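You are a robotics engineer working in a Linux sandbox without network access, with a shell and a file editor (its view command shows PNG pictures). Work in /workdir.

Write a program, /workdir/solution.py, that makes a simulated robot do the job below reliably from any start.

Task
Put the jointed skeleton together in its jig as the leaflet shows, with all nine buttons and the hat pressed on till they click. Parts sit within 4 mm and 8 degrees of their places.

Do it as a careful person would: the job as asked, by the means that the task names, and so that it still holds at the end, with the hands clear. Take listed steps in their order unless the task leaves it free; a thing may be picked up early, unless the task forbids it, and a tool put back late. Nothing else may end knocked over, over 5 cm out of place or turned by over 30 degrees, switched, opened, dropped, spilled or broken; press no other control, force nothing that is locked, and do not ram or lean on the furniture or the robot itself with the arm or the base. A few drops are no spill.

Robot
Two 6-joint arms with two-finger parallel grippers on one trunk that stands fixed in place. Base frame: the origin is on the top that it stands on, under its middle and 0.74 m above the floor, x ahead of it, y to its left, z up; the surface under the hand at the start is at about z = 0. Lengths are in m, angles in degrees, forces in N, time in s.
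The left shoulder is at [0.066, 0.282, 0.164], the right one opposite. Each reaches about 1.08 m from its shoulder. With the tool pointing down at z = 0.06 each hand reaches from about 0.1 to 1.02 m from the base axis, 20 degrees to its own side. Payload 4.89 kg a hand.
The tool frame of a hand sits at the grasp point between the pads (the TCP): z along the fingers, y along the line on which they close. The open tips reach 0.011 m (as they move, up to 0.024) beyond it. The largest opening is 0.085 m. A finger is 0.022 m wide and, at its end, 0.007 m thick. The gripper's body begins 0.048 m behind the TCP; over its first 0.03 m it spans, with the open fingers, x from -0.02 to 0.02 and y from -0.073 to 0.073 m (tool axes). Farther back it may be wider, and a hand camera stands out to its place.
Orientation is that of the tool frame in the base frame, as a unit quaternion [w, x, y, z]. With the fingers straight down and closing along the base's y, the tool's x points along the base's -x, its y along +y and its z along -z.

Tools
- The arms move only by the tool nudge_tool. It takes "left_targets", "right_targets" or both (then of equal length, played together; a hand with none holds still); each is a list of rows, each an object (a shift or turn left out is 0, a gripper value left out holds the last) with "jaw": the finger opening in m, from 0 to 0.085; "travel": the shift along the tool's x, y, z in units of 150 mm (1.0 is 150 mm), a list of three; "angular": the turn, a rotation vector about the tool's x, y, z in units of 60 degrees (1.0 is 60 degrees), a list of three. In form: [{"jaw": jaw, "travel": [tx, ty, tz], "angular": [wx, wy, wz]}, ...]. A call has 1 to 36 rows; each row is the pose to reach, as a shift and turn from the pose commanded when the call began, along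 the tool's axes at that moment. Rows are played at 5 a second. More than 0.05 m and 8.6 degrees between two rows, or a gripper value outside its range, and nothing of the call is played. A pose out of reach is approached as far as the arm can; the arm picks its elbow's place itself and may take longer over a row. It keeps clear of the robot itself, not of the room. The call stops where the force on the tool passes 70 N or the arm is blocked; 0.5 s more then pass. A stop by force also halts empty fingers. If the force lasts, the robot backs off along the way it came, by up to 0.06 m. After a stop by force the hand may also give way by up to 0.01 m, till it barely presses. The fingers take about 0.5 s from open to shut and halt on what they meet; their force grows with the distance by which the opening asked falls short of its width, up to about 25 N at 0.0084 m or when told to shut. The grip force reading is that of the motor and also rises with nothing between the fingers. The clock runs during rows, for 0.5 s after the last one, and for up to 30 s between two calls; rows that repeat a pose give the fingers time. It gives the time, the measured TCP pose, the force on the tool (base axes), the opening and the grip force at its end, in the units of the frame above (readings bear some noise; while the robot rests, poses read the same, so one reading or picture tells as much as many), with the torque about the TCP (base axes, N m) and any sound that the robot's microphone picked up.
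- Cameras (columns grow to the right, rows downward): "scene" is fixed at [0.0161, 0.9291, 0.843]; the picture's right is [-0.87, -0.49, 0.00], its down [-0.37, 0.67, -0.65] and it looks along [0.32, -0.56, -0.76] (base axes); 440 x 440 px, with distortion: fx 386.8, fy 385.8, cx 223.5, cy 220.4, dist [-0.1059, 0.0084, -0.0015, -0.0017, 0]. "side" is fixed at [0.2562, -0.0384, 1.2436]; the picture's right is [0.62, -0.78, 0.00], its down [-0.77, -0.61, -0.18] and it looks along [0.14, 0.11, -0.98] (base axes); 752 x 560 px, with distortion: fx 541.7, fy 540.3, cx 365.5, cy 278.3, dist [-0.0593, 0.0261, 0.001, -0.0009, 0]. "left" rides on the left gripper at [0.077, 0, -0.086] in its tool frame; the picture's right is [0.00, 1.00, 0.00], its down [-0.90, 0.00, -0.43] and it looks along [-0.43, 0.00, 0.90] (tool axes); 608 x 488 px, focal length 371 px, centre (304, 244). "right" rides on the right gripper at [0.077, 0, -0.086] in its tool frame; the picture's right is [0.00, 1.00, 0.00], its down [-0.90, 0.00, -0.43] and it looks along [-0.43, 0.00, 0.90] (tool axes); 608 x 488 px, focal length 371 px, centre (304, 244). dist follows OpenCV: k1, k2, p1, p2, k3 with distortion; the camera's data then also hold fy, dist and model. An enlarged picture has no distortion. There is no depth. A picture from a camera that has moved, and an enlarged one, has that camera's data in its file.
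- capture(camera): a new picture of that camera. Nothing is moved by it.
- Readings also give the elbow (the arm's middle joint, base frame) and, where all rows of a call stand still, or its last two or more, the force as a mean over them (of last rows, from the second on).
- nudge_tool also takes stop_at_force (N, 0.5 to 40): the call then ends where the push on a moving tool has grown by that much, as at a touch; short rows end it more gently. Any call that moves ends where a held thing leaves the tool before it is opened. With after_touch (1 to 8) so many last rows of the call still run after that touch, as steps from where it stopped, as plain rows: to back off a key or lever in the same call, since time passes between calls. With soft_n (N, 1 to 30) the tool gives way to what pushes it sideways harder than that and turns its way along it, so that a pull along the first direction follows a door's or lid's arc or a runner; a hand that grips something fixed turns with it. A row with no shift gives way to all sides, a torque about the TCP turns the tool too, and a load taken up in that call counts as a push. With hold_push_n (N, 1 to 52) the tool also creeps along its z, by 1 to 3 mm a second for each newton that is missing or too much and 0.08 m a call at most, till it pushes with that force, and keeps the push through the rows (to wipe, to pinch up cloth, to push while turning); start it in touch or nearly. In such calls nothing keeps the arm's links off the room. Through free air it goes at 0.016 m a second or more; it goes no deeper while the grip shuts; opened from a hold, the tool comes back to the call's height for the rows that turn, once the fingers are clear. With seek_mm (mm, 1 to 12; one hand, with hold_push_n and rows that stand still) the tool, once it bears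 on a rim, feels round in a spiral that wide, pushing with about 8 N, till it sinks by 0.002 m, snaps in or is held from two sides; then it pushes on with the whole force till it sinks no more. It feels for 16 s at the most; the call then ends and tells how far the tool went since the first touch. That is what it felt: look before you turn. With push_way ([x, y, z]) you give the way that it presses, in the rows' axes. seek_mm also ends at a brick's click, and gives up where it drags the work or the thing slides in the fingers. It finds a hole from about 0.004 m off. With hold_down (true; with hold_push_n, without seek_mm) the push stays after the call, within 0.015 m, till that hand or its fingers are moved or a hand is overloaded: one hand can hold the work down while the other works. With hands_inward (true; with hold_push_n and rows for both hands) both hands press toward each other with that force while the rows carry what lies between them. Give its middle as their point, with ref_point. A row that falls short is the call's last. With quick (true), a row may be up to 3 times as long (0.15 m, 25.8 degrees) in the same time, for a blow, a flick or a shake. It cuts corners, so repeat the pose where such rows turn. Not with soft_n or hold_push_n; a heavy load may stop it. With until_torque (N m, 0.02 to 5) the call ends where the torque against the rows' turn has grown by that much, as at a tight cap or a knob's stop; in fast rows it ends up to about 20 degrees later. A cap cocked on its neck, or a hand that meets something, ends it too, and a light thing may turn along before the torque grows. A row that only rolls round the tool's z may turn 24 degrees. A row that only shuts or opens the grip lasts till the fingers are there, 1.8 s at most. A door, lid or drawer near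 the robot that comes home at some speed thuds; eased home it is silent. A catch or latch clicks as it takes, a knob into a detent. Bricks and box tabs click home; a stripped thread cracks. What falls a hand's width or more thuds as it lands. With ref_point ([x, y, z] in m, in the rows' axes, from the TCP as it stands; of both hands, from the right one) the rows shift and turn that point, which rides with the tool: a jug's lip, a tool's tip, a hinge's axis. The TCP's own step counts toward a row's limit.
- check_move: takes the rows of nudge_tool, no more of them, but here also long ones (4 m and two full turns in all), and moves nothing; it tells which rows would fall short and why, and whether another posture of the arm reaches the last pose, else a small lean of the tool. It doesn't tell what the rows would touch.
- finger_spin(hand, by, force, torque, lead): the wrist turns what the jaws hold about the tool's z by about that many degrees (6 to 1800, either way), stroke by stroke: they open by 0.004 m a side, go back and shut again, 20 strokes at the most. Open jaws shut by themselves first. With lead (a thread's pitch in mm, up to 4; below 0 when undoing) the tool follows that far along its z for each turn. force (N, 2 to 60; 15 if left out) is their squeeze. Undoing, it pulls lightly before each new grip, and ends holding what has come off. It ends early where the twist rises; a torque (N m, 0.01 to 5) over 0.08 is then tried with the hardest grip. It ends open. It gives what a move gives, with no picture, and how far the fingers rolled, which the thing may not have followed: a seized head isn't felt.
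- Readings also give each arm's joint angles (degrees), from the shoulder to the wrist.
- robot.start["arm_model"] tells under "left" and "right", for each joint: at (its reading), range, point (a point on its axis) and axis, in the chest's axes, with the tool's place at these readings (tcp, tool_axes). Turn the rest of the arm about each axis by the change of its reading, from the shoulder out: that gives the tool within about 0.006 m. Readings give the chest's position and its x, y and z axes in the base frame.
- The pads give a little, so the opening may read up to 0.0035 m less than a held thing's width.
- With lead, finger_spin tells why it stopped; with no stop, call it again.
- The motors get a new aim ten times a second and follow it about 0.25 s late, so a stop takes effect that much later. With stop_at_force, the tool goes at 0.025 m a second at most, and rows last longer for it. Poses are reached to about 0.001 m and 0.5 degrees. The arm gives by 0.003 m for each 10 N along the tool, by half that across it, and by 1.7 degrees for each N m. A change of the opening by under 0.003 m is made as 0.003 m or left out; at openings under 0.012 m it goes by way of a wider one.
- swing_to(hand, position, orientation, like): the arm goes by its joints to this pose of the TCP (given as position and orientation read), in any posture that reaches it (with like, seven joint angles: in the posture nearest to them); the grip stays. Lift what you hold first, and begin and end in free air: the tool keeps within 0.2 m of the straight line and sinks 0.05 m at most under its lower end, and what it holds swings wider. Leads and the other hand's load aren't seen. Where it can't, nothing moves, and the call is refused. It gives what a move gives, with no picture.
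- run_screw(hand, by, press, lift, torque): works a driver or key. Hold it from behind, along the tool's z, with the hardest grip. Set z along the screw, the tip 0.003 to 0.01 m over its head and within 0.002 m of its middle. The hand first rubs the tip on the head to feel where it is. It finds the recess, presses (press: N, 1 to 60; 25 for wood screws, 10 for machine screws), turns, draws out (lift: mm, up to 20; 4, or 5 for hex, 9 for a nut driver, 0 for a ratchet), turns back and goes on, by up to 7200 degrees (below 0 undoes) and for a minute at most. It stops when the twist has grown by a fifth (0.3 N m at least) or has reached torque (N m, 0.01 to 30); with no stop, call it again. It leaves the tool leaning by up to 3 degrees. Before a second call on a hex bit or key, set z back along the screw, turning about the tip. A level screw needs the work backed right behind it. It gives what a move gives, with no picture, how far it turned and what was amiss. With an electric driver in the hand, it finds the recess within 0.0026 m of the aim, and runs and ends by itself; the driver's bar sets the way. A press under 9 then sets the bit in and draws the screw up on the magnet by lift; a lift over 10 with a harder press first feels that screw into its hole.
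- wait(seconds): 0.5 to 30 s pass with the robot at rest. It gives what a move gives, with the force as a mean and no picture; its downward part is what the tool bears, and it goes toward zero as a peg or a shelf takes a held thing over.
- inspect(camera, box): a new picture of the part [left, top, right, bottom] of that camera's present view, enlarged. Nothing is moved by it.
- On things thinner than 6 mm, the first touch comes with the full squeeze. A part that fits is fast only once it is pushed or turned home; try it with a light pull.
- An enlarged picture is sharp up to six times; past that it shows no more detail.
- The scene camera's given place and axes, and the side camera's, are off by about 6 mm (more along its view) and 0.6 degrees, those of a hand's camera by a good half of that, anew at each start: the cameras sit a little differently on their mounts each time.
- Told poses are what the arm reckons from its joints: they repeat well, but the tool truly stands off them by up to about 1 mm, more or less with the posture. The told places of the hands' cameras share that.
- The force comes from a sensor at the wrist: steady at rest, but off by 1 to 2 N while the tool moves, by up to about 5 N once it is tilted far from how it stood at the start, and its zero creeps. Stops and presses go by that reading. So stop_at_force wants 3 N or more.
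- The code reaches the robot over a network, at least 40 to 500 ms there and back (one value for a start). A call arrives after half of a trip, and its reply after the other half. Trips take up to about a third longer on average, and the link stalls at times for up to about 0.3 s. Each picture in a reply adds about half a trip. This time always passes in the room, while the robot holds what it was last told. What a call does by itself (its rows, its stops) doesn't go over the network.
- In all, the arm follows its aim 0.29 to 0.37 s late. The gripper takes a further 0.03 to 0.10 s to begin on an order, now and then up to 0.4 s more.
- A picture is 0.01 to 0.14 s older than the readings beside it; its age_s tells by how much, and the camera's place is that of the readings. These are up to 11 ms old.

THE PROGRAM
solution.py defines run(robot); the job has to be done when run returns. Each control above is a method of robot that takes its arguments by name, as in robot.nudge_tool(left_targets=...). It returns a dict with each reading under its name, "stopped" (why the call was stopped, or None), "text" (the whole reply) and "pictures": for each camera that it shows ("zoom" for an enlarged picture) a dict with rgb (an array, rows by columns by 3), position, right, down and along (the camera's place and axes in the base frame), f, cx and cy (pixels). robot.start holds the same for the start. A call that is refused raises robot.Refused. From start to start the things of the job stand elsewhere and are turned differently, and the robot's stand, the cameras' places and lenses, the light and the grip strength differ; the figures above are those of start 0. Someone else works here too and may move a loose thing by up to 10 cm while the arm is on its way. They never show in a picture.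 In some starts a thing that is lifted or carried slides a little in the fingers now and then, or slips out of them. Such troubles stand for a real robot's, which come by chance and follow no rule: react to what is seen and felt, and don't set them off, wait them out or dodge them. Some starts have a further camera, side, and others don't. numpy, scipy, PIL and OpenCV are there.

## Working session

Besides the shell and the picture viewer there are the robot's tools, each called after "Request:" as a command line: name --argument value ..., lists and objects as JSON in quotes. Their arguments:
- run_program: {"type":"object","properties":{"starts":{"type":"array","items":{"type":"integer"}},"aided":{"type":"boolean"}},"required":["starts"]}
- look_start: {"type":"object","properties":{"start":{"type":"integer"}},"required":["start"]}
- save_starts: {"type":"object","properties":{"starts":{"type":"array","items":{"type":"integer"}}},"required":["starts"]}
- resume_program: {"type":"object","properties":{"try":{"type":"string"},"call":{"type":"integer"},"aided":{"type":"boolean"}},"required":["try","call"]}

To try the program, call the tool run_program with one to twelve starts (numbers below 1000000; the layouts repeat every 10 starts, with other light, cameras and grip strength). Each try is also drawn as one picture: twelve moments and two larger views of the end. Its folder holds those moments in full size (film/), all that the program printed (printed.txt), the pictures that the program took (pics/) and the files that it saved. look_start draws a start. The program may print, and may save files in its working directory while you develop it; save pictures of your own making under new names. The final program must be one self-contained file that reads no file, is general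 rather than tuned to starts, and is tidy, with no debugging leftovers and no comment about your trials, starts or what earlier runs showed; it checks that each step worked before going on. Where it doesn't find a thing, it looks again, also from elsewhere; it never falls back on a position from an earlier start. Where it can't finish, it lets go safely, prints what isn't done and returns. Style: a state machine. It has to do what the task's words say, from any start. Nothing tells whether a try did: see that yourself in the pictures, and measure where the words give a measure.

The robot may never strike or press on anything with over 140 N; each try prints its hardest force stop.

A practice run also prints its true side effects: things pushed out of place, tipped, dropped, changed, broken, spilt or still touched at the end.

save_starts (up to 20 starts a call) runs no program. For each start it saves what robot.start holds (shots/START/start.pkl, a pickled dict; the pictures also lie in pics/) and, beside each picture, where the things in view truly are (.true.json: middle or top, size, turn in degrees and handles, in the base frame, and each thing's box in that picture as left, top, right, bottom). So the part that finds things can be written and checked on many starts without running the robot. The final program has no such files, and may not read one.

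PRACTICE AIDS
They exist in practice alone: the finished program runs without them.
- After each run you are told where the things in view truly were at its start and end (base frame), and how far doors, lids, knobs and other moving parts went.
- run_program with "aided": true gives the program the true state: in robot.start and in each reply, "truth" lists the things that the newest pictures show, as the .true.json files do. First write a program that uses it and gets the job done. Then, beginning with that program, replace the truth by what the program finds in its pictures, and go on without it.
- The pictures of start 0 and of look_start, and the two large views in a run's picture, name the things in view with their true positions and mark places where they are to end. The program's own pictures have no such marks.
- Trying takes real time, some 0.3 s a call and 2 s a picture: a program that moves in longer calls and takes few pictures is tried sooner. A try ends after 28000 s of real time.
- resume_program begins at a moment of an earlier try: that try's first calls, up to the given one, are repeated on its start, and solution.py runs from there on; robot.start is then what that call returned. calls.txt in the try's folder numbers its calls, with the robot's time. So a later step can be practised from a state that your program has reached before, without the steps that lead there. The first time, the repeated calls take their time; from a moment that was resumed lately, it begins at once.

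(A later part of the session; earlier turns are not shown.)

```bash
cd /workdir; cat src/40_arm.py src/50_grips.py src/55_table.py
```

```text
# ---------------------------------------------------------------- moving an arm

class Setback(Exception):
    """Something didn't go as planned."""


class Cramped(Setback):
    """An arm fell short of a pose, since it keeps clear of the robot itself."""


def deeper(tool, depth):
    """A tool pose moved along the fingers."""
    return tool @ shift(0, 0, depth)


class Arm:
    def __init__(self, robot, side):
        self.robot, self.side = robot, side
        self.clicked = False
        self.read(robot.start)
        self.aim = self.pose                              # the pose that the arm was last told
        self.lens = robot.start["pictures"][side]
        self.mount = inverse(self.pose) @ camera_pose(self.lens)
        self.correction = np.eye(4)                       # from the camera's told pose to its true one

    def read(self, reply):
        w, *axis = reply[f"{self.side}_orientation"]
        self.pose = shift(*reply[f"{self.side}_position"])
        self.pose[:3, :3] = Rotation.from_quat([*axis, w]).as_matrix()
        self.opening = reply[f"{self.side}_width"]
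        self.clicked |= any(sound in str(reply.get("heard")) for sound in ("snap", "click"))

    @property
    def posture(self):
        return posture_of(self.side, self.aim)

    def targets(self, poses, jaw=None):
        """Tool poses as the rows of a call."""
        rows, last = [], np.zeros(3)
        for pose in poses:
            step = untwist(inverse(self.aim) @ pose)
            angles = np.degrees(step[3:])
            if np.linalg.norm(angles - last) > 180:
                angles *= 1 - 360 / np.linalg.norm(angles)
            rows.append({"travel": (step[:3] / 0.15).tolist(), "angular": (angles / 60).tolist()})
            last = angles
        if jaw is not None:
            rows[0]["jaw"] = float(jaw)
        return {f"{self.side}_targets": rows}

    def allows(self, poses):
        """Asks the robot whether the arm can go through these tool poses."""
        picks = np.unique(np.linspace(0, len(poses) - 1, 36).round().astype(int))
        return "fall short" not in self.robot.check_move(**self.targets([poses[i] for i in picks]))["text"]

    def play(self, poses, jaw=None, **options):
        """Goes through tool poses. Gives the reason if the robot stopped on the way, else None."""
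        for first in range(0, len(poses), 20):
            batch = poses[first:first + 20]
            reply = self.robot.nudge_tool(**self.targets(batch, jaw), **options)
            self.read(reply)
            self.aim = self.pose if reply["stopped"] else batch[-1]
            if reply["stopped"]:
                return reply["stopped"]
        return None

    def follow(self, poses, jaw=None):
        """Goes through tool poses in free air, and comes to rest."""
        stopped = self.play([*poses, poses[-1]], jaw)
        error = np.linalg.norm((self.pose - poses[-1])[:3, 3])
        if error > 3 * MM or angle_between(self.pose, poses[-1]) > 2:
            self.aim = self.pose
        if stopped:
            raise Setback(stopped)
        if error > 15 * MM:
            raise Cramped(f"the {self.side} arm fell short")

    def line(self, goal, stride):
        step = untwist(inverse(self.aim) @ goal)
        count = int(max(np.linalg.norm(step[:3]) / stride, np.degrees(np.linalg.norm(step[3:])) / ROW_TURN)) + 1
        return [self.aim @ twist(step * (i + 1) / count) for i in range(count)]

    def retreat(self, height, stride=0.015):
        """Draws the hand back along its fingers until it is so much higher."""
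        self.follow(self.line(raised(self.aim, height), stride))

    def settle(self, goal):
        """Goes to a pose and takes out what the joints fall short by."""
        self.follow(self.line(goal, 0.02))
        for _ in range(3):
            error = untwist(inverse(self.pose) @ goal)
            if np.linalg.norm(error[:2]) < 0.35 * MM and np.degrees(np.linalg.norm(error[3:])) < 0.5:
                break
            self.follow([self.aim @ twist(0.85 * error)])

    def feel(self, goal, force, stride=2 * MM):
        """Goes slowly along the fingers as far as a goal, unless it meets this force, and ends barely pressing."""
        start = self.aim
        stopped = self.play(self.line(deeper(start, self.short_of(goal)), stride), stop_at_force=force)
        reached = deeper(start, (inverse(start) @ self.pose)[2, 3])
        if stopped:
            self.aim = reached
        elif self.short_of(goal) > MM:
            self.play([reached])

    def short_of(self, goal):
        """How far a tool pose still lies ahead of the fingers."""
        return (inverse(self.pose) @ goal)[2, 3]

    def grip(self, opening):
        self.play([self.aim] * 2, opening)

    def picture(self, thing=None):
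        """A picture of all that the camera sees, or an enlarged one of a thing."""
        if thing is None:
            return self.develop(self.robot.capture(camera=self.side)["pictures"][self.side])
        x, y, depth = apply(inverse(self.pose @ self.mount @ self.correction), thing.middle)
        focal = self.lens["f"] / depth
        return self.enlarge(self.lens["cx"] + focal * x, self.lens["cy"] + focal * y, focal * (thing.shape.radius + 0.03))

    def enlarge(self, column, row, radius):
        size = np.array(self.lens["rgb"].shape[1::-1])
        half = size / 2 * np.clip(2 * radius / size[1], 0.2, 1)
        middle = np.clip((column, row), half, size - half)
        box = [int(value) for value in np.r_[middle - half, middle + half].round()]
        return self.develop(self.robot.inspect(camera=self.side, box=box)["pictures"]["zoom"])

    def develop(self, data):
        return Picture(data, self.correction).behind(self.pose, finger_solids(self.opening))


def raised(tool, height):
    """Tool poses drawn back along the fingers until they are so much higher."""
    tool = tool.copy()
    tool[..., :3, 3] += height * tool[..., :3, 2] / tool[..., 2:3, 2]
    return tool


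# ---------------------------------------------------------------- ways to hold the parts

PLAY = 3.5 * MM                                           # between a part and each open finger


@dataclass(eq=False)
class Grip:
    hold: np.ndarray                                      # the tool's pose in the part's frame
    place: tuple                                          # where in the part's drawing it pinches
    width: float
    direct: bool                                          # the part need not be taken anew for what comes next
    cost: float

    @property
    def opening(self):
        return self.width + 2 * PLAY

    @property
    def fingers(self):
        """Points on the ends of the open fingers, in the part's frame."""
        tip, inner = tip_at(self.opening), self.opening / 2
        return apply(self.hold, [(x, side * (inner + out), tip - up) for x in (-0.011, 0, 0.011) for side in (1, -1)
                                 for out, up in ((0, 0), (0.007, 0), (0.012, 0.005), (0.014, 0.018))])


def grips_at(u, v, directions, width, direct=False, height=1.5, cost=0.0):
    """Grips that pinch a part at a place of its drawing, upright or, to get it out of a corner, leaning."""
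    grips = []
    for direction in directions:
        for yaw in (direction - 90, direction + 90):
            for lean in (0, -15, 15, -30, 30, -45, 45):
                corner = 0.011 * np.sin(np.radians(abs(lean)))
                pinch = -0.011 * np.sign(lean) * min(abs(lean) / 40, 0.9)
                hold = flat(u * MM, v * MM, height * MM + corner - abs(pinch) * corner / 0.011, yaw) @ turn("y", lean) @ DOWN
                hold = hold @ shift(-pinch, 0, -tip_at(width * MM))
                grips.append(Grip(hold, (u, v), width * MM, direct and not lean, cost + abs(lean) / 10))
    return grips


def peg_grips(shape):
    return [grip for peg in shape.pegs for grip in grips_at(*peg[:2] / MM, range(0, 180, 30), 6, height=9.5, cost=4)]


def link_grips(half):
    shaft = grips_at(0, 0, [0], 13.7, True) + [grip for v in (9, -9) for grip in grips_at(0, v, [0], 13.7, cost=1)]
    return shaft + [grip for end in (1, -1) for direction in (0, 28, -28)
                    for grip in grips_at(-7 * end * np.sin(np.radians(direction)), end * (half + 7 * np.cos(np.radians(direction))),
                                         [direction], 22, cost=3)]


GRIPS = {
    RIB_CAGE: grips_at(0, -97, [0], 16, True) + peg_grips(RIB_CAGE),
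    FOREARM: grips_at(0, -24.5, [0], 13.6, True) + grips_at(0, -36, [0], 13.6, cost=1) + peg_grips(FOREARM),
    UPPER_ARM: link_grips(33),
    THIGH: link_grips(41),
    SKULL: grips_at(0, 0, [0], 22, True) + grips_at(0, 46, [0, 26, -26], 54, cost=1),
    HAT: grips_at(0, 12, [90], 36.2, True) + grips_at(0, 19, [0], 33.5, cost=2),
    BUTTON: grips_at(0, 0, range(0, 180, 15), 16, True, height=3),
}
GRIPS.update({shin: grips_at(0, -28, [0], 13.6, True) + grips_at(0, -44, [0], 13.6, cost=1) + peg_grips(shin)
              for shin in (LEFT_SHIN, RIGHT_SHIN)})
GRIPS.update({back: [replace(grip, direct=grip.hold[1, 2] < -0.6 and grip.hold[2, 0] < 0) for grip in GRIPS[bone] if grip.width > 0.01]
              for bone, back in BACKS.items()})           # to be turned over, it is held leaning far towards its peg


# ---------------------------------------------------------------- what lies on the table

class Table:
    """What is known of the jig, the parts that lie about and the parts that are fitted."""

    def __init__(self):
        self.jig = None
        self.loose = []
        self.fitted = {}                                  # by their steps
        self.vacated = []                                 # parts as they lay before they were taken
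        self.extent = np.zeros(len(COMPASS))              # how far the table is known to reach, in each direction

    @property
    def plate(self):
        return Thing(JIG_PLATE, self.jig)

    def lying(self, shape):
        return [thing for thing in self.loose if thing.shape in (shape, BACKS.get(shape))]

    @property
    def complete(self):
        shapes = Counter(thing.shape for thing in [*self.loose, *self.fitted.values()])
        return all(shapes[shape] >= count for shape, count in KIT.items())

    def note(self, picture, shapes=KIT):
        """Adds the things that a picture shows lying flat on the table."""
        found = picture.behind_things(self.fitted.values()).search(shapes)
        self.loose = distinct([thing for thing in found if self.plate.gap(thing.outline).min() > -4 * MM] + self.loose)
        for thing in (self.plate, *self.loose):
            self.extent = np.maximum(self.extent, thing.extent)

    def note_stray(self, picture, shape):
        """Adds a part that has come to lie on the jig, askew on something else, or upside down."""
        shapes = [shape, BACKS[shape]] if shape in BACKS else [shape]
        alike = [thing for thing in (*self.loose, *self.fitted.values()) if thing.shape.tint in (shape.tint, HAT.tint)]
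        apart = [thing for thing in alike if thing in self.loose or thing.shape is shape]
        for known, trust in [(alike, 0.7)] + [(apart, 0.88)] * (apart != alike):      # a bone on a bone shows by its shadow
            masked = picture.behind_things(known)
            found = [thing for floor in (0.005, 0.015, 0.025) for thing in masked.search(shapes, floor, ASKEW, trust)]
            for thing in distinct([thing for thing in found if self.believable(masked, thing)]):
                self.loose.append(replace(thing, askew=True))
                return

    def believable(self, picture, thing):
        """Tells a stray part from a print on the jig, and from other things of a like outline."""
        if not -3 * MM < thing.middle[2] - thing.shape.height < 0.04 or thing.upside_down and tilt_of(thing.pose) < 6:
            return False
        inside = apply(thing.pose, thing.shape.rim - 3 * MM * thing.shape.normals)
        off_print = picture.behind(self.jig, JIG.solids).shows(inside[None]).mean() > 0.4
        return picture.has_colour(thing) or thing.shape is not BUTTON and thing.trust > 0.9 and off_print

    def sights(self, picture):
        """What a picture may show of the prints and the fitted bones, each with what lies above it masked."""
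        sights = []
        things = [*self.fitted.values(), *(Thing(shape, self.jig) for name, shape in PRINTS.items() if name not in self.fitted)]
        for layer in (3, 2, 1, 0):
            level = [thing for thing in things if round(thing.pose[2, 3] / PLATE) == layer]
            sights += [(picture, thing) for thing in level if layer < 3]
            picture = picture.behind_things(level)
        return sights

    def offset(self, picture):
        """Where the assembly is in a picture, as a motion from where it is noted."""
        motion, match, _ = align(self.sights(picture), np.array([1, 1, 0.4, 1, 1, 4]) * MM, 2.5 * MM)
        return motion if match > 0.5 else np.eye(4)

    def remeasure(self, picture):
        """Notes anew just where each fitted bone lies. One that has come out of its slot counts as loose again."""
        offset = self.offset(picture)
        linked = {JOINTS[joint][0] for link in LINKS if link in self.fitted for joint in LINKS[link][1:]}
        unlinked = {self.fitted[name]: name for name in SLOTS if name not in linked}
        for masked, thing in self.sights(picture):
            seen = masked.fit_or_askew(thing.shape, offset @ thing.pose, SEATED, 2.5 * MM)
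            if seen.askew and seen.trust > 0.85 and thing in unlinked:
                del self.fitted[unlinked[thing]]
                self.loose.append(seen)
            elif seen.trust > 0.7 and not seen.askew:
                thing.pose = levelled(inverse(offset) @ seen.pose, thing.pose[2, 3])

    def peg(self, joint):
        part, index = JOINTS[joint]
        return apply(self.fitted[part].pose, self.fitted[part].shape.pegs[index])[:2]

    def seats(self, step):
        """The poses, all as good as each other, in which a step's part is to end."""
        if step in SLOTS:
            return [self.jig @ SLOTS[step][1]]
        if step in LINKS:
            upper, lower = (self.peg(joint) for joint in LINKS[step][1:])
            yaw = np.degrees(np.arctan2(*(upper - lower)[::-1]))
            return [flat(*(upper + lower) / 2, JIG_TOP + PLATE, yaw + side) for side in (90, -90)]
        if step == "skull":
            head = apply(self.jig, (0, 0.049, 0))[:2] - self.peg("neck")
            return [flat(*self.peg("neck"), JIG_TOP + PLATE, np.degrees(np.arctan2(head[1], head[0])) - 90)]
        if step == "hat":
            return [self.fitted["skull"].pose @ shift(*SKULL.pegs[0, :2], PLATE)]
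        return [flat(*self.peg(step.removesuffix(" button")), JIG_TOP + 2.05 * PLATE, yaw) for yaw in range(0, 360, 30)]

    def crowding(self, thing, grips):
        """How far the open fingers stay from everything else, for each grip."""
        points = apply(thing.pose, np.array([grip.fingers for grip in grips]))
        gaps = np.minimum(points[..., 2] + 2 * MM, 0.02)
        for other in [*self.loose, *self.fitted.values(), self.plate]:
            if other is not thing and other.gap(thing.middle) < thing.shape.radius + 0.06:
                over = points[..., 2] - other.pose[2, 3] - other.shape.height
                gaps = np.minimum(gaps, np.maximum(other.gap(points), over + 2 * MM))
                for peg in apply(other.pose, other.shape.pegs):
                    beside = np.linalg.norm((points - peg)[..., :2], axis=-1) - 6 * MM
                    gaps = np.minimum(gaps, np.maximum(beside, points[..., 2] - peg[2] + 2 * MM))
        return gaps.min(1)

    def has_room(self, things, margin):
        """Those of some things at one place that lie within what is known of the table, and clear of all else."""
        middle, radius = things[0].middle, things[0].shape.radius
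        others = [other for other in (self.plate, *self.loose) if other.gap(middle) < radius + margin]
        return [thing for thing in things if (thing.extent < self.extent + radius / 3).all()
                and all(other.gap(thing.outline).min() > margin for other in others)]

    def free_spots(self, shape, near):
        """For each open place on the table, the nearest first, the ways in which a part can lie there."""
        places = [(x, y) for x in np.arange(0.2, 0.62, 0.03) for y in np.arange(-0.6, 0.61, 0.03)
                  if np.hypot(x - BASE[0], abs(y) - BASE[1]) > 0.25
                  and all(np.linalg.norm(thing.middle[:2] - (x, y)) > 0.04 for thing in self.vacated if thing.shape is shape)]
        centred = shift(*-shape.middle[:2], 0) @ shape.rest
        for margin in (0.03, 0.016):
            for x, y in sorted(places, key=lambda place: np.linalg.norm(place - near[:2, 3])):
                things = [Thing(shape, flat(x, y, 0, yaw_of(near) + yaw) @ centred) for yaw in range(0, 360, 45)]
                if things := self.has_room(things, margin):
                    yield things
        for thing in self.vacated:
            if thing.shape is shape and self.has_room([thing], 2 * MM):
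                yield [replace(thing)]
```

```bash
cd /workdir; cat src/60_job.py
```

```text
# ---------------------------------------------------------------- the job

def view(x, y, z, yaw, pitch=0):
    return flat(x, y, z, yaw) @ turn("y", pitch) @ DOWN


def mirrored(side, pose):
    mirror = mirror_of(side)
    return pose * mirror * mirror[:, None]


JIG_SEARCH = [view(0.36, y, 0.42, 0, 15) for y in (0.05, -0.2, 0.25)]
JIG_VIEWS = [(90, -90, 0.34, 0), (50, -60, 0.13, 0), (0, -60, 0.14, 90), (10, -130, 0.14, -90), (-50, -120, 0.13, 180),
             (-40, -80, 0.3, 180)]                        # u, v, height and yaw, from the jig's origin
OVERVIEWS = [(0, -115, 0.24, 0), (0, -115, 0.24, 180)]
SURVEY = [view(0.2, 0.17, 0.36, -140, 10), view(0.5, 0.53, 0.38, 0, 5), view(0.36, 0.46, 0.38, 165, 5)]
SECOND_SURVEY = [view(0.58, 0.3, 0.38, 45, 5), view(0.4, 0.64, 0.3, 10, 10), view(0.27, 0.66, 0.3, 150, 0),
                 view(0.26, 0.16, 0.32, -160, 5), view(0.56, 0.05, 0.38, 0, 10), view(0.36, 0.2, 0.34, 20, 10)]
LOOK, CARRY = 0.06, 0.048                                 # heights for a look at a part, and of a carried part
DETOUR = 8                                                # the cost of setting a part aside to take it anew
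OFFERS = 3                                                # how often a part is offered to its seat in one grip
TRIES = 24                                                # fresh starts and setbacks, for each step


@dataclass(eq=False)
class Plan:
    thing: Thing
    arm: Arm
    grip: Grip
    idle: np.ndarray                                      # the posture in which the other arm waits
    offers: int                                           # those that are left; with none, the part is set aside
    cost: float

    @property
    def tool(self):
        return self.thing.pose @ self.grip.hold

    @property
    def descent(self):
        return [raised(self.tool, height) for height in np.linspace(LOOK, 0, 6)]


def lift_from(pose):
    """How far a part is lifted from a pose to be carried."""
    return max(CARRY - pose[2, 3], 0.026)


def tightness(spare):
    """The cost of having only so much room to spare."""
    return np.interp(spare, (0, 3 * MM, AMPLE), (20, 10, 0), left=np.inf)


class Job:
    """The state machine. Each state is a method that returns the next state, or None at the end."""

    def __init__(self, robot):
        self.robot = robot
        self.arms = {side: Arm(robot, side) for side in ("left", "right")}
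        self.arm = self.arms["left"]                      # the one at work
        self.room, self.table = Room(), Table()
        self.step = self.plan = None
        self.hold = None                                  # the tool's pose in the frame of the part that it holds
        self.seat = self.goal = None                      # where that part is to go: as noted, and as the hand sees it
        self.lost_at = None                               # where a part was last known to be
        self.measured = False                             # no bone has been touched since the pegs were measured
        self.tries, self.misses = Counter(), Counter()    # by step
        self.failed = []                                  # the plans that have failed with the part at hand

    def run(self):
        state = self.begin
        while state:
            try:
                state = state()
            except (Setback, self.robot.Refused) as setback:
                print(f"{self.step or 'Setting up'}: {setback}")
                if state == self.finish:
                    break
                state = self.finish if not self.may_try() else self.make_room if isinstance(setback, Cramped) else self.recover
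        missing = [step for step in STEPS if step not in self.table.fitted]
        print(f"Not done: {', '.join(missing)}." if missing else "The skeleton is put together.")

    def may_try(self):
        self.tries[self.step] += 1 if self.step else TRIES // 4
        return self.tries[self.step] < TRIES

    @property
    def shape(self):
        return STEPS[self.step]

    @property
    def load(self):
        """The held part as balls in the tool's frame."""
        if self.hold is None:
            return None
        shape = self.plan.thing.shape
        centres = apply(inverse(self.hold), shape.rim[::20] - (0, 0, shape.height / 2))
        return np.c_[centres, np.full(len(centres), 0.012)]

    # ------------------------------------------------------------ getting about

    def other(self, arm):
        return self.arms[opposite(arm.side)]

    def travel(self, arm, pose, opening=None, then=()):
        """Takes a hand to a pose, if the robot allows a way there and on through further poses. Tells whether it does."""
        for poses in self.room.routes(arm.side, arm.posture, posture_of(arm.side, pose), self.other(arm).posture, self.load):
            if arm.allows([*poses, *then]):
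                arm.follow(poses, opening)
                return True
            if then and arm.allows(poses):
                break
        return False

    def rest(self, arm, posture=RESTS[0]):
        there = np.abs((arm.posture - posture) / (2, 0.01, 0.01, 3, 3, 3)).max() < 1
        return there or self.travel(arm, Figure(arm.side, posture).tool[0])

    def clear_way(self, arm, idle=RESTS[0]):
        """Sends the other arm to wait in a posture. If this arm stands in its way, it draws back first."""
        return self.rest(self.other(arm), idle) or self.rest(arm) and self.rest(self.other(arm), idle)

    def spare(self, arm, tools, idle=RESTS[0], load=None):
        """The least clearance over each series of tool poses (the last axis of poses)."""
        postures = posture_of(arm.side, tools.reshape(-1, 4, 4))
        return self.room.clearance(arm.side, postures, idle, load).reshape(tools.shape[:-2]).min(-1)

    # ------------------------------------------------------------ looking

    def look_from(self, arm, pose):
        """A picture from a pose, or None if the hand can't get there."""
        if self.spare(arm, pose[None]) < 0 or not self.clear_way(arm) or not self.travel(arm, pose, 0.085):
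            return None
        self.arm = arm
        return arm.picture()

    def over_jig(self, u, v, height, yaw):
        return view(*apply(self.table.jig, (u * MM, v * MM, 0))[:2], height, yaw)

    def views_over(self, arm, place):
        """A low and a high pose from which a hand can see a place, as far as there is room for them."""
        away = place[:2] - BASE[:2] * mirror_of(arm.side)[:2]
        x, y = place[:2] + away * (np.clip(np.linalg.norm(away), 0.3, 0.8) / np.linalg.norm(away) - 1)
        for height, yaws in ((0.2, (0, 45, -45, 90, -90)), (0.3, (180, 135, -135, 90, -90))):
            poses = [view(x, y, height, yaw_of(arm.aim @ DOWN) + yaw) for yaw in yaws]
            yield from [pose for pose in poses if self.spare(arm, pose[None]) > AMPLE / 2][:1]

    def beside_leaflet(self, picture):
        return picture.behind(self.room.leaflet, LEAFLET.solids)

    def look_round(self, arm, pose, shapes=KIT):
        """Notes what can be seen from a pose. Enlarged pictures are exposed anew, so they show what glare hides."""
        picture = self.look_from(arm, pose)
        if picture is None:
            return None
        picture = self.beside_leaflet(picture)
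        self.table.note(picture, shapes)
        glare = picture.behind_things([self.table.plate]).glare()
        for _ in range(6):
            density = cv2.blur(np.float32(glare), (130, 130), borderType=cv2.BORDER_CONSTANT)
            _, most, _, (column, row) = cv2.minMaxLoc(cv2.GaussianBlur(density, (0, 0), 10))
            if most < 0.08:
                break
            self.table.note(self.beside_leaflet(arm.enlarge(column, row, 95)), shapes)
            glare[max(row - 60, 0):row + 60, max(column - 75, 0):column + 75] = 0
        return picture

    def look_for_part(self, arm, pose):
        """Tells whether one more part for the present step can be seen from a pose."""
        known = len(self.table.lying(self.shape))
        picture = self.look_round(arm, pose, [self.shape])
        if picture and len(self.table.lying(self.shape)) <= known:
            self.table.note_stray(picture, self.shape)
        return len(self.table.lying(self.shape)) > known

    def from_two_sides(self, picture, thing):
        """How a part lies that is askew. One picture leaves its height and tilt in doubt, so a second is taken."""
        arm, here, others = self.arm, self.arm.aim, []
        aside = max((here @ shift(0, way, 0) for way in (0.05, -0.05)), key=lambda pose: self.spare(arm, pose[None], self.plan.idle))
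        if self.spare(arm, aside[None], self.plan.idle) > 0 and arm.allows([aside]):
            arm.follow(arm.line(aside, 0.02))
            others = [arm.picture(thing)]
            arm.follow(arm.line(here, 0.02))
        starts = [shift(0, 0, rise) @ thing.pose for rise in (0, -0.01, 0.01)]
        best = max((picture.fit(thing.shape, pose, ASKEW, 6 * MM, others) for pose in starts), key=lambda seen: seen.match)
        return picture.fit(thing.shape, best.pose, ASKEW, 2 * MM, others)

    # ------------------------------------------------------------ planning

    def plans_for(self, thing):
        """The ways to take a thing."""
        grips = GRIPS[thing.shape]
        holds = np.array([grip.hold for grip in grips])
        tools = thing.pose @ holds
        series = np.stack([raised(tools, height) for height in (0, LOOK / 3, LOOK)], 1)
        costs = np.interp(self.table.crowding(thing, grips) / MM, (-12, -1, 3), (80, 8, 0)) + [grip.cost for grip in grips]
        costs += [3 * (apply(inverse(hold), thing.shape.middle)[0] < -0.025) for hold in holds]      # hidden by the fingers
        fits = np.array([grip.direct for grip in grips])
        seated = np.array(self.table.seats(self.step))[None] @ holds[fits][:, None]
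        seated = np.stack([seated, raised(seated, CARRY)], 2)
        plans = []
        for arm in self.arms.values():
            postures = posture_of(arm.side, tools)
            effort = np.abs(postures[:, 5]) / 200 + postures[:, 1] + (arm is not self.arm)
            for plan in self.failed:
                effort += [2 * (plan.arm is arm and plan.grip is grip) + (plan.grip.place == grip.place) for grip in grips]
            best = np.full(len(grips), np.inf)
            for rank, idle in enumerate(RESTS):
                spare, onward = self.spare(arm, series, idle), np.full(len(grips), np.inf)
                if thing.upside_down:
                    onward[fits] = 0
                elif spare.max() > 0 and not thing.askew:
                    onward[fits] = tightness(self.spare(arm, seated, idle).max(1)) / 2
                total = costs + effort + 0.5 * rank + tightness(spare) + np.minimum(onward, DETOUR)
                plans += [Plan(thing, arm, grips[i], idle, OFFERS * (onward[i] < DETOUR), total[i]) for i in np.flatnonzero(total < best)]
                best = np.minimum(best, total)
                if best.min() < 3 or spare.max() < -0.5:
                    break
        return plans

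    # ------------------------------------------------------------ the states

    def begin(self):
        for arm in self.arms.values():
            arm.follow(arm.line(shift(0, 0, max(0.36 - arm.pose[2, 3], 0)) @ arm.aim, 0.03))
        return self.find_jig

    def find_jig(self):
        for arm in self.arms.values():
            for pose in JIG_SEARCH:
                picture = self.look_from(arm, mirrored(arm.side, pose))
                for thing in distinct(picture.search([JIG], freedom=LOOSE)) if picture else []:
                    self.table.jig = levelled(thing.pose)
                    return self.survey
        raise Setback("the jig isn't to be seen")

    def survey(self):
        """Each hand in turn calibrates its camera on the jig and looks over its side of the table."""
        edges = []
        for arm in self.arms.values():
            pictures = []
            for place in JIG_VIEWS:
                picture = self.look_from(arm, self.over_jig(*place))
                pictures += [picture] if picture else []
                if picture and self.room.leaflet is None:
                    self.room.leaflet = next((thing.pose for thing in distinct(picture.search([LEAFLET], freedom=LOOSE))), None)
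            if len(pictures) < 4 or self.room.leaflet is None:
                raise Setback("the jig or the leaflet isn't seen from enough sides")
            arm.correction, jig, match = calibrate(pictures, self.table.jig)
            if match < 0.8:
                raise Setback("the pictures of the jig don't agree")
            self.table.jig = levelled(jig)
            self.room.leaflet = levelled(pictures[0].fit(LEAFLET, self.room.leaflet, LOOSE, 8 * MM).pose)
            for picture in (pictures[0], pictures[-1]):
                self.table.note(self.beside_leaflet(picture))
            pictures = [self.look_round(arm, mirrored(arm.side, pose)) for pose in SURVEY]
            edges += [picture.table_edge() for picture in pictures if picture]
        self.room.wall = min(filter(None, edges), default=self.room.wall)
        for arm in (self.arm, self.other(self.arm)):
            for pose in SECOND_SURVEY:
                if not self.table.complete:
                    self.look_round(arm, mirrored(arm.side, pose))
        return self.choose

    def choose(self):
        """Takes up the next step of the leaflet, and brings a hand over a part for it."""
        self.plan = None
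        self.step = next((step for step in STEPS if step not in self.table.fitted), None)
        if self.step is None or not self.may_try():
            return self.finish
        if self.step not in SLOTS and not self.measured:
            return self.measure
        plans = [plan for thing in self.table.lying(self.shape) for plan in self.plans_for(thing)]
        for plan in sorted(plans, key=lambda plan: (not plan.thing.askew, plan.cost))[:60]:
            if self.clear_way(plan.arm, plan.idle) and self.travel(plan.arm, plan.descent[0], plan.grip.opening, plan.descent):
                self.plan, self.arm = plan, plan.arm
                return self.approach
        return self.search

    def measure(self):
        """Measures the fitted bones against each other, and so their pegs."""
        self.measured = True
        for arm in (self.arm, self.other(self.arm)):
            for place in OVERVIEWS:
                picture = self.look_from(arm, self.over_jig(*place))
                if picture:
                    self.table.remeasure(picture)
                    return self.choose
        return self.choose

    def search(self):
        """Looks from further places until a part for the step shows."""
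        for arm in (self.arm, self.other(self.arm)):
            poses = [self.over_jig(*place) for place in OVERVIEWS] + [mirrored(arm.side, pose) for pose in SURVEY + SECOND_SURVEY]
            if any(self.look_for_part(arm, pose) for pose in poses):
                return self.choose
        print(f"{self.step}: no part for it is found within reach")
        return self.finish

    def look_nearby(self):
        """Looks for a part that has been moved or has slipped, from over its last place."""
        place, self.lost_at = self.lost_at, None
        for arm in (self.arm, self.other(self.arm)):
            poses = list(self.views_over(arm, place))
            if any(self.look_for_part(arm, pose) for pose in poses) or len(poses) > 1:
                break
        return self.choose

    def approach(self):
        """Looks closely whether the part still lies as noted, and just how."""
        thing = self.plan.thing
        before = replace(thing)
        picture = self.arm.picture(thing)
        level = picture.fit(thing.shape, levelled(thing.pose), LEVEL, 5 * MM)
        askew = picture.fit(thing.shape, thing.pose, ASKEW, 6 * MM)
        thing.askew = askew.match > level.match + 0.15 or thing.askew and askew.pose[2, 3] > 4 * MM
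        if thing.askew and not thing.upside_down:
            askew = self.from_two_sides(picture, thing)
        seen = askew if thing.askew else level
        if seen.match < 0.65 or seen.share < 0.3:
            self.table.loose.remove(thing)
            self.lost_at = thing.middle
            raise Setback("the part is no longer where it was")
        if thing.shape is BUTTON:
            seen.pose = flat(*seen.pose[:3, 3], yaw_of(thing.pose))
        if self.shape is FOREARM:
            thing.shape = BACKS[FOREARM] if picture.shows_back(seen) else FOREARM
        if thing.upside_down:
            seen, thing.askew = askew, True
        thing.pose = seen.pose if thing.askew else levelled(seen.pose)
        as_planned = (thing.shape, thing.askew) == (before.shape, before.askew)
        as_planned &= thing.upside_down or abs(thing.middle - before.middle)[2] < 3 * MM
        return self.grasp if as_planned and self.arm.allows(self.plan.descent) else self.choose

    def grasp(self):
        arm, plan, tool = self.arm, self.plan, self.plan.tool
        doubt = 2 * MM if plan.thing.askew else 0
        arm.settle(raised(tool, self.shape.height + 3 * MM + doubt))
        arm.feel(deeper(tool, doubt), 6, 2.5 * MM)
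        self.table.loose.remove(plan.thing)
        self.lost_at = plan.thing.middle
        if arm.short_of(tool) > 3 * MM + doubt:
            raise Setback("the fingers met something on the way down")
        arm.grip(0)
        if not -4.5 * MM < arm.opening - plan.grip.width < 2 * MM:
            raise Setback("the fingers didn't close on the part")
        along, _, depth = (inverse(tool) @ arm.pose)[:3, 3]
        self.hold, self.lost_at = plan.grip.hold @ shift(along, 0, depth), None
        self.table.vacated += [plan.thing] * (not plan.thing.askew)
        arm.retreat(lift_from(plan.thing.pose))
        return self.set_aside if not plan.offers else self.turn_over if plan.thing.upside_down else self.carry

    def turn_over(self):
        """Stands a bone that lay upside down on its end, tilted past upright, and lets it tip onto its back."""
        arm = self.arm
        self.plan.offers = 0
        standing = pivot_on_end(self.shape, 70) @ shift(0, 0, PLATE) @ turn("y", 180) @ self.hold
        arm.follow(arm.line(shift(0, 0, 0.08) @ arm.aim, 0.02))
        for things in self.table.free_spots(self.shape, arm.pose):
            tools = np.array([thing.pose for thing in things]) @ standing
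            series = np.stack([shift(0, 0, 0.06) @ tools, tools], 1)
            spare = self.spare(arm, series, self.plan.idle, self.load)
            best = np.argmax(spare)
            if spare[best] > 0.7 * AMPLE and self.travel(arm, series[best, 0], then=[tools[best]]):
                arm.play(arm.line(shift(0, 0, -5 * MM) @ tools[best], 3 * MM), stop_at_force=3)
                arm.grip(0.05)
                self.hold, self.lost_at = None, things[best].middle
                arm.follow(arm.line(shift(0, 0, 0.08) @ arm.aim, 0.02))
                return self.look_nearby
        return self.set_aside

    def set_aside(self):
        """Lays the held part on a free spot, from which it can be taken in a grip that suits the jig."""
        arm = self.arm
        self.plan.offers, self.failed = 0, [self.plan]
        for roomy in (True, False):
            for things in self.table.free_spots(self.plan.thing.shape, arm.pose @ inverse(self.hold)):
                tools = np.array([thing.pose for thing in things]) @ self.hold
                series = np.stack([raised(tools, CARRY), tools], 1)
                costs = tightness(self.spare(arm, series, self.plan.idle, self.load))
                best = np.argmin(costs + np.abs(posture_of(arm.side, tools)[:, 5] - arm.posture[5]) / 400)
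                if costs[best] == np.inf or roomy and not any(plan.cost < DETOUR for plan in self.plans_for(things[best])):
                    continue
                if self.travel(arm, series[best, 0], then=[tools[best]]):
                    arm.follow(arm.line(raised(tools[best], 0.02), 0.015))
                    arm.feel(deeper(tools[best], 8 * MM), 3, 2.5 * MM)
                    self.table.loose.append(things[best])
                    self.release()
                    return self.choose
        print(f"{self.step}: there is no free spot on the table")
        return self.finish

    def release(self):
        self.arm.grip(self.arm.opening + 2 * PLAY)
        self.hold = None
        self.arm.retreat(LOOK, 0.025)

    def carry(self):
        """Takes the part over its seat."""
        arm, seats = self.arm, self.table.seats(self.step)
        self.plan.offers -= 1
        tools = np.array(seats) @ self.hold
        series = np.stack([raised(tools, lift_from(seats[0])), tools], 1)
        costs = tightness(self.spare(arm, series, self.plan.idle, self.load))
        for i in np.argsort(costs + np.abs(posture_of(arm.side, tools)[:, 5] - arm.posture[5]) / 40):
            if costs[i] < np.inf and self.travel(arm, series[i, 0], then=[tools[i]]):
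                self.seat = seats[i]
                return self.sight
        self.plan.offers = 0
        raise Setback("there is no clear way to the jig")

    def sight(self):
        """Measures how the part lies in the fingers, and where its seat is."""
        arm, shape = self.arm, self.shape
        picture = arm.picture()
        freedom = np.array([2, 2, 0.3, 1, 1, 0.1] if shape is BUTTON else [3, 3, 0.4, 8, 8, 20]) * MM
        fit = picture.fit_or_askew if shape.tint == "pale" else picture.fit
        held = fit(shape, arm.pose @ inverse(self.hold), freedom, 3 * MM)
        picky = self.tries[self.step] < 3                 # later on, a new grip would hardly be better
        if held.match < (0.65 if picky else 0.3) or tilt_of(held.pose) > (2 if picky and self.step not in SLOTS else 6):
            self.plan.offers = 0
            raise Setback("the part doesn't lie right in the fingers")
        self.hold = inverse(held.pose) @ arm.pose
        self.goal = self.table.offset(picture.behind_things([held])) @ self.seat
        return self.insert

    def insert(self):
        """Lowers the part onto its seat. After several misses, it tries a little to this side and to that."""
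        arm, snaps = self.arm, self.shape in (BUTTON, HAT)
        misses = self.misses[self.step]
        aside = MM * COMPASS[68 * misses % len(COMPASS)] * (misses > 1 and self.plan.offers < OFFERS - 1)
        tool = shift(*aside, 0) @ self.goal @ self.hold
        arm.clicked = False
        arm.settle(raised(tool, 0.011 if self.step in SLOTS else 0.009 if snaps else 0.017))
        arm.feel(deeper(tool, 2 * MM), 7)
        if arm.short_of(tool) > 3 * MM and not (snaps and arm.clicked):
            self.misses[self.step] += 1
            raise Setback("the part doesn't go down on its seat")
        if snaps and not arm.clicked:
            arm.feel(deeper(tool, 7 * MM), 25)
        self.release()
        return self.press if snaps and not arm.clicked else self.check

    def press(self):
        """Presses a part that hasn't clicked yet with the tips of the shut fingers."""
        arm = self.arm
        top = self.goal @ shift(0, 0, 11 * MM if self.shape is BUTTON else PLATE)
        tool = view(*top[:2, 3], top[2, 3] + tip_at(0), yaw_of(arm.aim @ DOWN))
        arm.grip(0)
        arm.settle(raised(tool, 0.01))
        arm.feel(deeper(tool, 0.013), 40)
        arm.retreat(LOOK, 0.025)
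        arm.grip(self.plan.grip.opening)
        return self.check

    def check(self):
        """Looks whether the part lies in its seat, and notes just how."""
        shape, picture = self.shape, self.arm.picture()
        offset = self.table.offset(picture.behind(self.seat, shape.solids))
        free = picture.fit(shape, offset @ self.seat, np.array([3, 3, 2, 30, 30, 50]) * MM, 3 * MM)
        pose = inverse(offset) @ picture.fit(shape, offset @ self.seat, SEATED, 3 * MM).pose
        there = free.match > 0.6 and distance(pose, self.seat) < 3 * MM and tilt_of(free.pose) < 3
        if not there and not (self.arm.clicked and shape in (BUTTON, HAT)):
            self.lost_at = self.seat[:3, 3]
            raise Setback("the part isn't in its place")
        self.table.fitted[self.step] = Thing(shape, levelled(pose, self.seat[2, 3]) if there else self.seat)
        self.measured &= shape is BUTTON and len(self.table.fitted) < len(STEPS) - 1
        self.failed = []
        return self.choose

    def make_room(self):
        """Sends the other arm as far out of the way as it goes."""
        if self.rest(self.other(self.arm), RESTS[-1]) and self.plan:
            self.plan.idle = RESTS[-1]
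        return self.recover

    def recover(self):
        """Gets the hand clear after a setback. A part that is still held is offered again or laid down, a lost one looked for."""
        arm, plan = self.arm, self.plan
        if self.step is None:
            return self.begin
        if plan is None:
            return self.choose
        if self.hold is not None:
            self.measured = False
            arm.grip(0)
            part = arm.pose @ inverse(self.hold)
            if arm.opening > plan.grip.width / 2:
                arm.retreat(max(CARRY - part[2, 3], 0))
                return self.carry if plan.offers else self.set_aside
            self.hold, self.lost_at = None, apply(part, self.shape.middle)
        self.failed.append(plan)
        self.plan = None
        if arm.pose[2, 3] < 0.075:
            arm.grip(max(arm.opening + PLAY, plan.grip.opening))
            arm.retreat(LOOK)
        return self.choose if self.lost_at is None else self.look_nearby

    def finish(self):
        """Lets go of what may still be held, and takes both hands clear."""
        if self.hold is not None:
            self.arm.feel(raised(self.arm.aim, -(self.arm.pose @ inverse(self.hold))[2, 3]), 4)
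            self.release()
        for arm in (self.arm, self.other(self.arm)):
            self.rest(arm)


def run(robot):
    Job(robot).run()
```

```bash
cd /workdir; cat build.sh dev/debug.py dev/stress.py dev/seg.sh dev/mkresume.py dev/lib.py dev/show.py dev/crop.py dev/t_stray.py
```

```text
#!/bin/sh
cd /workdir
if [ "$1" = final ]; then cat src/*.py > solution.py; else cat src/*.py dev/debug.py $1 > solution.py; fi
python3 -c "import ast;ast.parse(open('/workdir/solution.py').read())" && wc -l solution.py


# ================================================================ DEBUG LAYER
import pickle, time, traceback
np.set_printoptions(suppress=True, precision=2, linewidth=200)
_LOG=open('log.txt','w',buffering=1); _print=print
def print(*a,**k):
    own=traceback.extract_stack(limit=2)[0].name in ('call','g','align','_note','_run')
    _print(*(() if own else ('!!',f'#{_SPY.n}')),*a,**k,file=_LOG)
    if not own: _print(*a,**k)
_T0=time.time(); _N=[0]; _PICS=[]; _FITS=[]
def _p(pose): return f"({pose[0,3]*1e3:.1f},{pose[1,3]*1e3:.1f},{pose[2,3]*1e3:.1f} y{yaw_of(pose):.1f} t{min(tilt_of(pose),180-tilt_of(pose)):.1f})"
class _Spy:
    def __init__(s, r): s._r=r; s.start=r.start; s.Refused=r.Refused; s.n=0; s.clock=0
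    def __getattr__(s, name):
        def call(**kw):
            if s.n>1500 or time.time()-_T0>3600: raise SystemError('debug guard')
            s.n+=1; o=getattr(s._r,name)(**kw)
            if name in ('capture','inspect'):
                _N[0]=s.n; return o
            if name=='check_move':
                if 'every row' not in o['text']: print(f"    #{s.n} check: {len(list(kw.values())[0])} rows: {o['text'][:150]}")
                return o
            side='left' if 'left_targets' in kw or kw.get('hand')=='left' else 'right'
            opts={k:v for k,v in kw.items() if 'targets' not in k}
            extra={k:v for k,v in o.items() if k not in ('head pan, tilt','text','pictures','stopped','clock','chest position','chest axes') and not k.startswith(('left','right','stopped','hardest press','stops so far'))}
            if 'out of reach' in o['text']: print('    #%d'%s.n,[l for l in o['text'].split('\n') if 'out of reach' in l][0][:200])
            if opts or extra or o.get('stopped') or VERBOSE:
                st=(o.get('stopped') or ''); st='STOP' if 'as much as was asked' in st else st[:200]
                print(f"    #{s.n} {side[0]} n={len(kw.get(side+'_targets',[]))} {list(opts.values())} -> p={np.array(o.get(side+'_position'))*1e3} F={o.get(side+'_contact_force')} w={o.get(side+'_width')} {extra or ''} {st}")
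            s.clock=o.get('clock'); return o
        return call
VERBOSE=False
def _wrap_state(name):
    f=getattr(Job,name)
    def g(self,*a):
        if name=='choose':
            T=self.table
            _STATES[_SPY.n]=dict(jig=T.jig,leaflet=self.room.leaflet,wall=self.room.wall,extent=T.extent,side=self.arm.side,loose=[(t.shape.name,t.pose,t.match,t.share,t.askew) for t in T.loose],fitted={k:t.pose for k,t in T.fitted.items()},corr={k:a.correction for k,a in self.arms.items()},aim={k:a.aim for k,a in self.arms.items()},mount={k:a.mount for k,a in self.arms.items()})
            n0=_SPY.n
        r=f(self,*a)
        if name=='choose' and r==self.approach:
            p=self.plan; print(f"[{_SPY.clock}s @{n0} {time.time()-_T0:.0f}s] {self.step}: {p.arm.side} at {_p(p.thing.pose)} offers={p.offers} lean={180-tilt_of(p.grip.hold):.0f} w={p.grip.width*1e3:.0f} idle={p.idle[0]} cost={p.cost:.1f}{' ASKEW' if p.thing.askew else ''}")
        if name=='survey':
            print('survey',_SPY.clock,f'{time.time()-_T0:.0f}s','jig',_p(self.table.jig),'leaflet',_p(self.room.leaflet),'wall',self.room.wall,[(a.side,untwist(a.correction)*1e3) for a in self.arms.values()])
            print('  counts',{k.name:len(self.table.lying(k)) for k in KIT if len(self.table.lying(k))!=KIT[k]} or 'complete')
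        if name in ('search','press','set_aside','recover','measure','look_nearby','turn_over','make_room'): print(f'  #{_SPY.n} {name} ->',r.__name__)
        if name=='insert': print(f'    insert done, clicked={self.arm.clicked}')
        return r
    g.__name__=name; setattr(Job,name,g)
_STATES={}
for _n in ('choose','survey','set_aside','recover','search','press','measure','look_nearby','turn_over','make_room'): _wrap_state(_n)
_align=align
def align(sights,freedom,reach):
    r=_align(sights,freedom,reach); fr=traceback.extract_stack(limit=5); who=[f.name for f in fr[:-1]]
    if not {'search','calibrate','<listcomp>','<genexpr>','note_stray'}&set(who) and not ('remeasure' in who and 'fit_or_askew' in who):
        mid=np.mean([t.middle for _,t in sights],0); d=untwist(r[0]); R=_PICS[-1]['pose'][:3,:3]
        print(f"    pic#{_N[0]} {who[-2]}/{sights[0][1].shape.name if who[-1]=='fit' else 'assembly'}: d={(apply(r[0],mid)-mid)@R*1e3} rot={np.degrees(d[3:])@R} match={r[1]:.2f} share={r[2]:.2f}")
        _FITS.append((_N[0],[(next((k+' print' for k,v in PRINTS.items() if v is t.shape),t.shape.name),t.pose,r[0]@t.pose) for _,t in sights]))
    return r
_dev=Arm.develop
def _develop(self,data):
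    _PICS.append(dict(n=_N[0],side=self.side,pose=self.pose,opening=self.opening,corr=self.correction,data={k:v for k,v in data.items() if k!='rgb'})); return _dev(self,data)
Arm.develop=_develop
_feel=Arm.feel
def _note(self,goal,force,*a):
    _feel(self,goal,force,*a); print(f"       short {self.short_of(goal)*1e3:.1f} side {(inverse(self.pose)@goal)[:2,3]*1e3}")
Arm.feel=_note
_PREPARE=None
def run(robot): _run(robot)
def _run(robot):
    global _SPY
    _SPY=_Spy(robot)
    try: (_PREPARE(_SPY) if _PREPARE else Job(_SPY)).run()
    finally:
        print('END clock',_SPY.clock,'calls',_SPY.n,'pics',len(_PICS),f'{time.time()-_T0:.0f}s')
        pickle.dump(dict(states=_STATES,pics=_PICS,fits=_FITS),open('log.pkl','wb'))

# ================================================================ practice drops
_carry=Job.carry; _DROPPED=set(); _RNG=[]
def carry(self):
    r=_carry(self)
    if not _RNG: _RNG.append(np.random.default_rng(int(abs(self.table.jig[0,3])*1e7)%100000))
    rng=_RNG[0]
    if self.step in _DROPPED: return r
    _DROPPED.add(self.step)
    if rng.random()>(0.25 if self.shape is BUTTON else 0.7 if self.shape in (HAT,SKULL) else 0.35): return r
    arm=self.arm; here=arm.aim
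    for _ in range(10):
        way=np.r_[COMPASS[rng.integers(180)],0]; at=rng.uniform(0.0,0.09)
        poses=[shift(*way*(at+0.03*(2-i)))@here for i in range(5)]
        if self.spare(arm,np.array(poses),self.plan.idle,self.load)>0.004: break
    else: return r
    arm.follow(arm.line(poses[0],0.02))
    t=arm.targets(poses[1:]); t[f'{arm.side}_targets'][1]['jaw']=min(arm.opening+0.012,0.085)
    arm.read(self.robot.nudge_tool(**t)); arm.aim=arm.pose
    raise Setback('PRACTICE DROP')
Job.carry=carry
#!/bin/sh
# seg.sh RUN FROM TO
awk -v a=$2 -v b=$3 '{n=-1; if (match($0,/[#@][0-9]+/)) n=substr($0,RSTART+1,RLENGTH-1)+0; if(n>=0) cur=n; if(cur>=a&&cur<=b) print}' /workdir/runs/$1/log.txt | cut -c1-190
import sys,pickle
import numpy as np
run,n=sys.argv[1],int(sys.argv[2]); n0=int(sys.argv[3]) if len(sys.argv)>3 else n
L=pickle.load(open(f'/workdir/runs/{run}/log.pkl','rb'))
if n not in L['states']: print(sorted(L['states'])); sys.exit(1)
S=L['states'][n]
def plain(x):
    if isinstance(x,np.ndarray): return x.tolist()
    if isinstance(x,dict): return {k:plain(v) for k,v in x.items()}
    if isinstance(x,(list,tuple)): return [plain(v) for v in x]
    if isinstance(x,np.generic): return x.item()
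    return x
open('/tmp/resume.py','w').write(f'''
_S={plain(S)!r}
_EXTRA=None
def _PREPARE(spy):
    A=np.array; spy.n={n0}+2
    spy.start=dict(spy.start,pictures={{s:spy._r.capture(camera=s)['pictures'][s] for s in ('left','right')}})
    job=Job(spy); shapes={{s.name:s for s in [*KIT,*BACKS.values()]}}; T=job.table
    T.jig=A(_S['jig']); job.room.leaflet=A(_S['leaflet']); job.room.wall=_S.get('wall',0.78); T.loose=[Thing(shapes[a],A(b),*c) for a,b,*c in _S['loose']]
    T.extent=A(_S['extent']) if 'extent' in _S else np.max([t.extent for t in (T.plate,*T.loose)],0)
    T.fitted={{k:Thing(STEPS[k],A(v)) for k,v in _S['fitted'].items()}}; job.arm=job.arms[_S.get('side','left')]
    for k,a in job.arms.items(): a.correction=A(_S['corr'][k]); a.aim=A(_S['aim'][k]) if {n0==n} else a.aim
    job.begin=(lambda: _EXTRA(job)) if _EXTRA else job.choose
    return job
''')
import glob,sys,pickle,time
sys.path.insert(0,'/workdir/dev')
from truth import things as truth_things
for f in sorted(glob.glob('/workdir/src/*.py')):
    exec(compile(open(f).read(),f,'exec'))
def load(run,name,opening=0.085,corr=None):
    d=pickle.load(open(f'/workdir/runs/{run}/saved.pkl','rb'))[name]
    T=shift(*d['tcp']); T[:3,:3]=d['R']
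    return Picture(d,np.eye(4) if corr is None else corr).behind(T,finger_solids(opening))
def draw(p,things,scale=1,labels=True):
    im=np.uint8(p.rgb[:,:,::-1]*(1-0.35*p.hidden[...,None])+p.hidden[...,None]*(0,60,0)).copy()
    im=cv2.resize(im,None,fx=scale,fy=scale,interpolation=cv2.INTER_CUBIC)
    for t in things:
        for u in (p.project(apply(t.pose,t.shape.rim[::2]))+0.5)*scale-0.5:
            if 0<=u[0]<im.shape[1]-1 and 0<=u[1]<im.shape[0]-1: im[int(u[1]+.5),int(u[0]+.5)]=(0,255,0) if t.shape.name!='jig' else (255,255,0)
        if labels:
            u=p.project(t.middle)*scale; cv2.putText(im,f'{t.shape.name[:5]} {t.match:.2f}',(int(u[0]),int(u[1])),0,0.45,(0,0,255),1,cv2.LINE_AA)
    return im
def sheet(ims,cols,out,scale=1.0):
    ims=[cv2.resize(i,None,fx=scale,fy=scale,interpolation=cv2.INTER_AREA) for i in ims]
    while len(ims)%cols: ims.append(np.zeros_like(ims[0]))
    cv2.imwrite(out,np.vstack([np.hstack(ims[i:i+cols]) for i in range(0,len(ims),cols)]))
SHAPES={s.name:s for s in [*KIT,*BACKS.values(),JIG,LEAFLET]}|{k+' print':v for k,v in PRINTS.items()}
def runpic(run,n):
    L=pickle.load(open(f'/workdir/runs/{run}/log.pkl','rb')); e=[p for p in L['pics'] if p['n']==n][0]
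    fs=sorted((f for f in glob.glob(f'/workdir/runs/{run}/pics/*.png') if '/000_' not in f),key=lambda f:int(f.split('/')[-1].split('_')[0]))
    f=fs[[p['n'] for p in L['pics']].index(n)-len(L['pics'])]
    p=Picture(dict(e['data'],rgb=cv2.imread(f)[:,:,::-1]),e['corr']).behind(e['pose'],finger_solids(e['opening'])); p.tool=e['pose']; p.log=L
    p.fits=[Thing(SHAPES[s],b) for k,l in L.get('fits',[]) if k==n for s,a,b in l]; p.before=[Thing(SHAPES[s],a) for k,l in L.get('fits',[]) if k==n for s,a,b in l]
    return p
_RUNS={}
def runpic(run,n):
    if run not in _RUNS:
        L=pickle.load(open(f'/workdir/runs/{run}/log.pkl','rb'))
        _RUNS[run]=L,sorted((f for f in glob.glob(f'/workdir/runs/{run}/pics/*.png') if '/000_' not in f),key=lambda f:int(f.split('/')[-1].split('_')[0]))
    L,fs=_RUNS[run]; i=[p['n'] for p in L['pics']].index(n); e=L['pics'][i]; f=fs[i-len(L['pics'])]
    p=Picture(dict(e['data'],rgb=cv2.imread(f)[:,:,::-1]),e['corr']).behind(e['pose'],finger_solids(e['opening'])); p.tool=e['pose']; p.log=L; p.side=e['side']; p.opening=e['opening']
    p.fits=[Thing(SHAPES[s],b) for k,l in L.get('fits',[]) if k==n for s,a,b in l]; p.before=[Thing(SHAPES[s],a) for k,l in L.get('fits',[]) if k==n for s,a,b in l]
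    return p
import re
def cases(runs,pattern):
    for run in runs:
        for l in open(f'/workdir/runs/{run}/log.txt'):
            m=re.search(r'pic#(\d+) '+pattern,l)
            if m: yield run,int(m.group(1)),l.strip()
R19=['019_start%d'%s for s in (0,22,3,34,25,6,27,28,9)]
exec(open('/workdir/dev/lib.py').read())
# show.py run scale n...
run=sys.argv[1]; sc=float(sys.argv[2]); ims=[]
for n in sys.argv[3:]:
    r=run
    if ':' in n: r,n=n.split(':')
    p=runpic(r,int(n)); p.hidden*=0.3; im=draw(p,p.fits,labels=False); im=cv2.resize(im,(608,488)); cv2.putText(im,n,(5,20),0,0.6,(0,255,255),2); ims.append(im)
sheet(ims,min(len(ims),int(2.7/sc)),'/tmp/g.png',sc)
exec(open('/workdir/dev/lib.py').read())
# crop.py run x0 y0 x1 y1 scale n...
run=sys.argv[1]; x0,y0,x1,y1,sc=map(int,sys.argv[2:7]); ims=[]
for n in sys.argv[7:]:
    r=run
    if ':' in n: r,n=n.split(':')
    p=runpic(r,int(n)); p.hidden*=0.3; p.rgb=255*(p.rgb/255)**0.75; im=draw(p,p.fits,scale=sc,labels=False)[y0*sc:y1*sc,x0*sc:x1*sc].copy(); cv2.putText(im,n,(5,20),0,0.6,(0,255,255),2); ims.append(im)
sheet(ims,min(len(ims),max(1,1700//ims[0].shape[1])),'/tmp/g.png')
exec(open('/workdir/dev/lib.py').read())
cv2.setNumThreads(1)
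def table(p,n):
    L=p.log; S=L['states'][max(k for k in L['states'] if k<=n)]
    T=Table(); T.jig=S['jig']; T.fitted={k:Thing(STEPS[k],v) for k,v in S['fitted'].items()}; T.loose=[Thing(SHAPES[a],b,*c) for a,b,*c in S['loose']]
    return T,p.behind(S['leaflet'],LEAFLET.solids)
if __name__=='__main__':
  for run in sys.argv[1:]:
    ns=[int(m.group(1)) for l in open(f'/workdir/runs/{run}/log.txt') for m in [re.search(r'#(\d+) measure ->',l)] if m]
    if run=='032_start79': ns=[112,116,139,143,180]
    for n in ns[:6]:
        p=runpic(run,n); t0=time.time(); out=[]
        for shape in KIT:
            T,q=table(p,n); k=len(T.loose)
            if sum(t.shape is shape for t in T.fitted.values())==KIT[shape]: continue
            T.note_stray(q,shape)
            for t in T.loose[k:]: out.append(f'{t.shape.name} {(t.middle*1e3).round()} tilt {tilt_of(t.pose):.0f} m{t.match:.2f} s{t.share:.2f}')
        print(run,n,f'{time.time()-t0:.0f}s',out,flush=True)
```

```bash
cd /workdir; ./build.sh final; grep -c -i "practice\|debug" solution.py
```

```text
1521 solution.py
0
```

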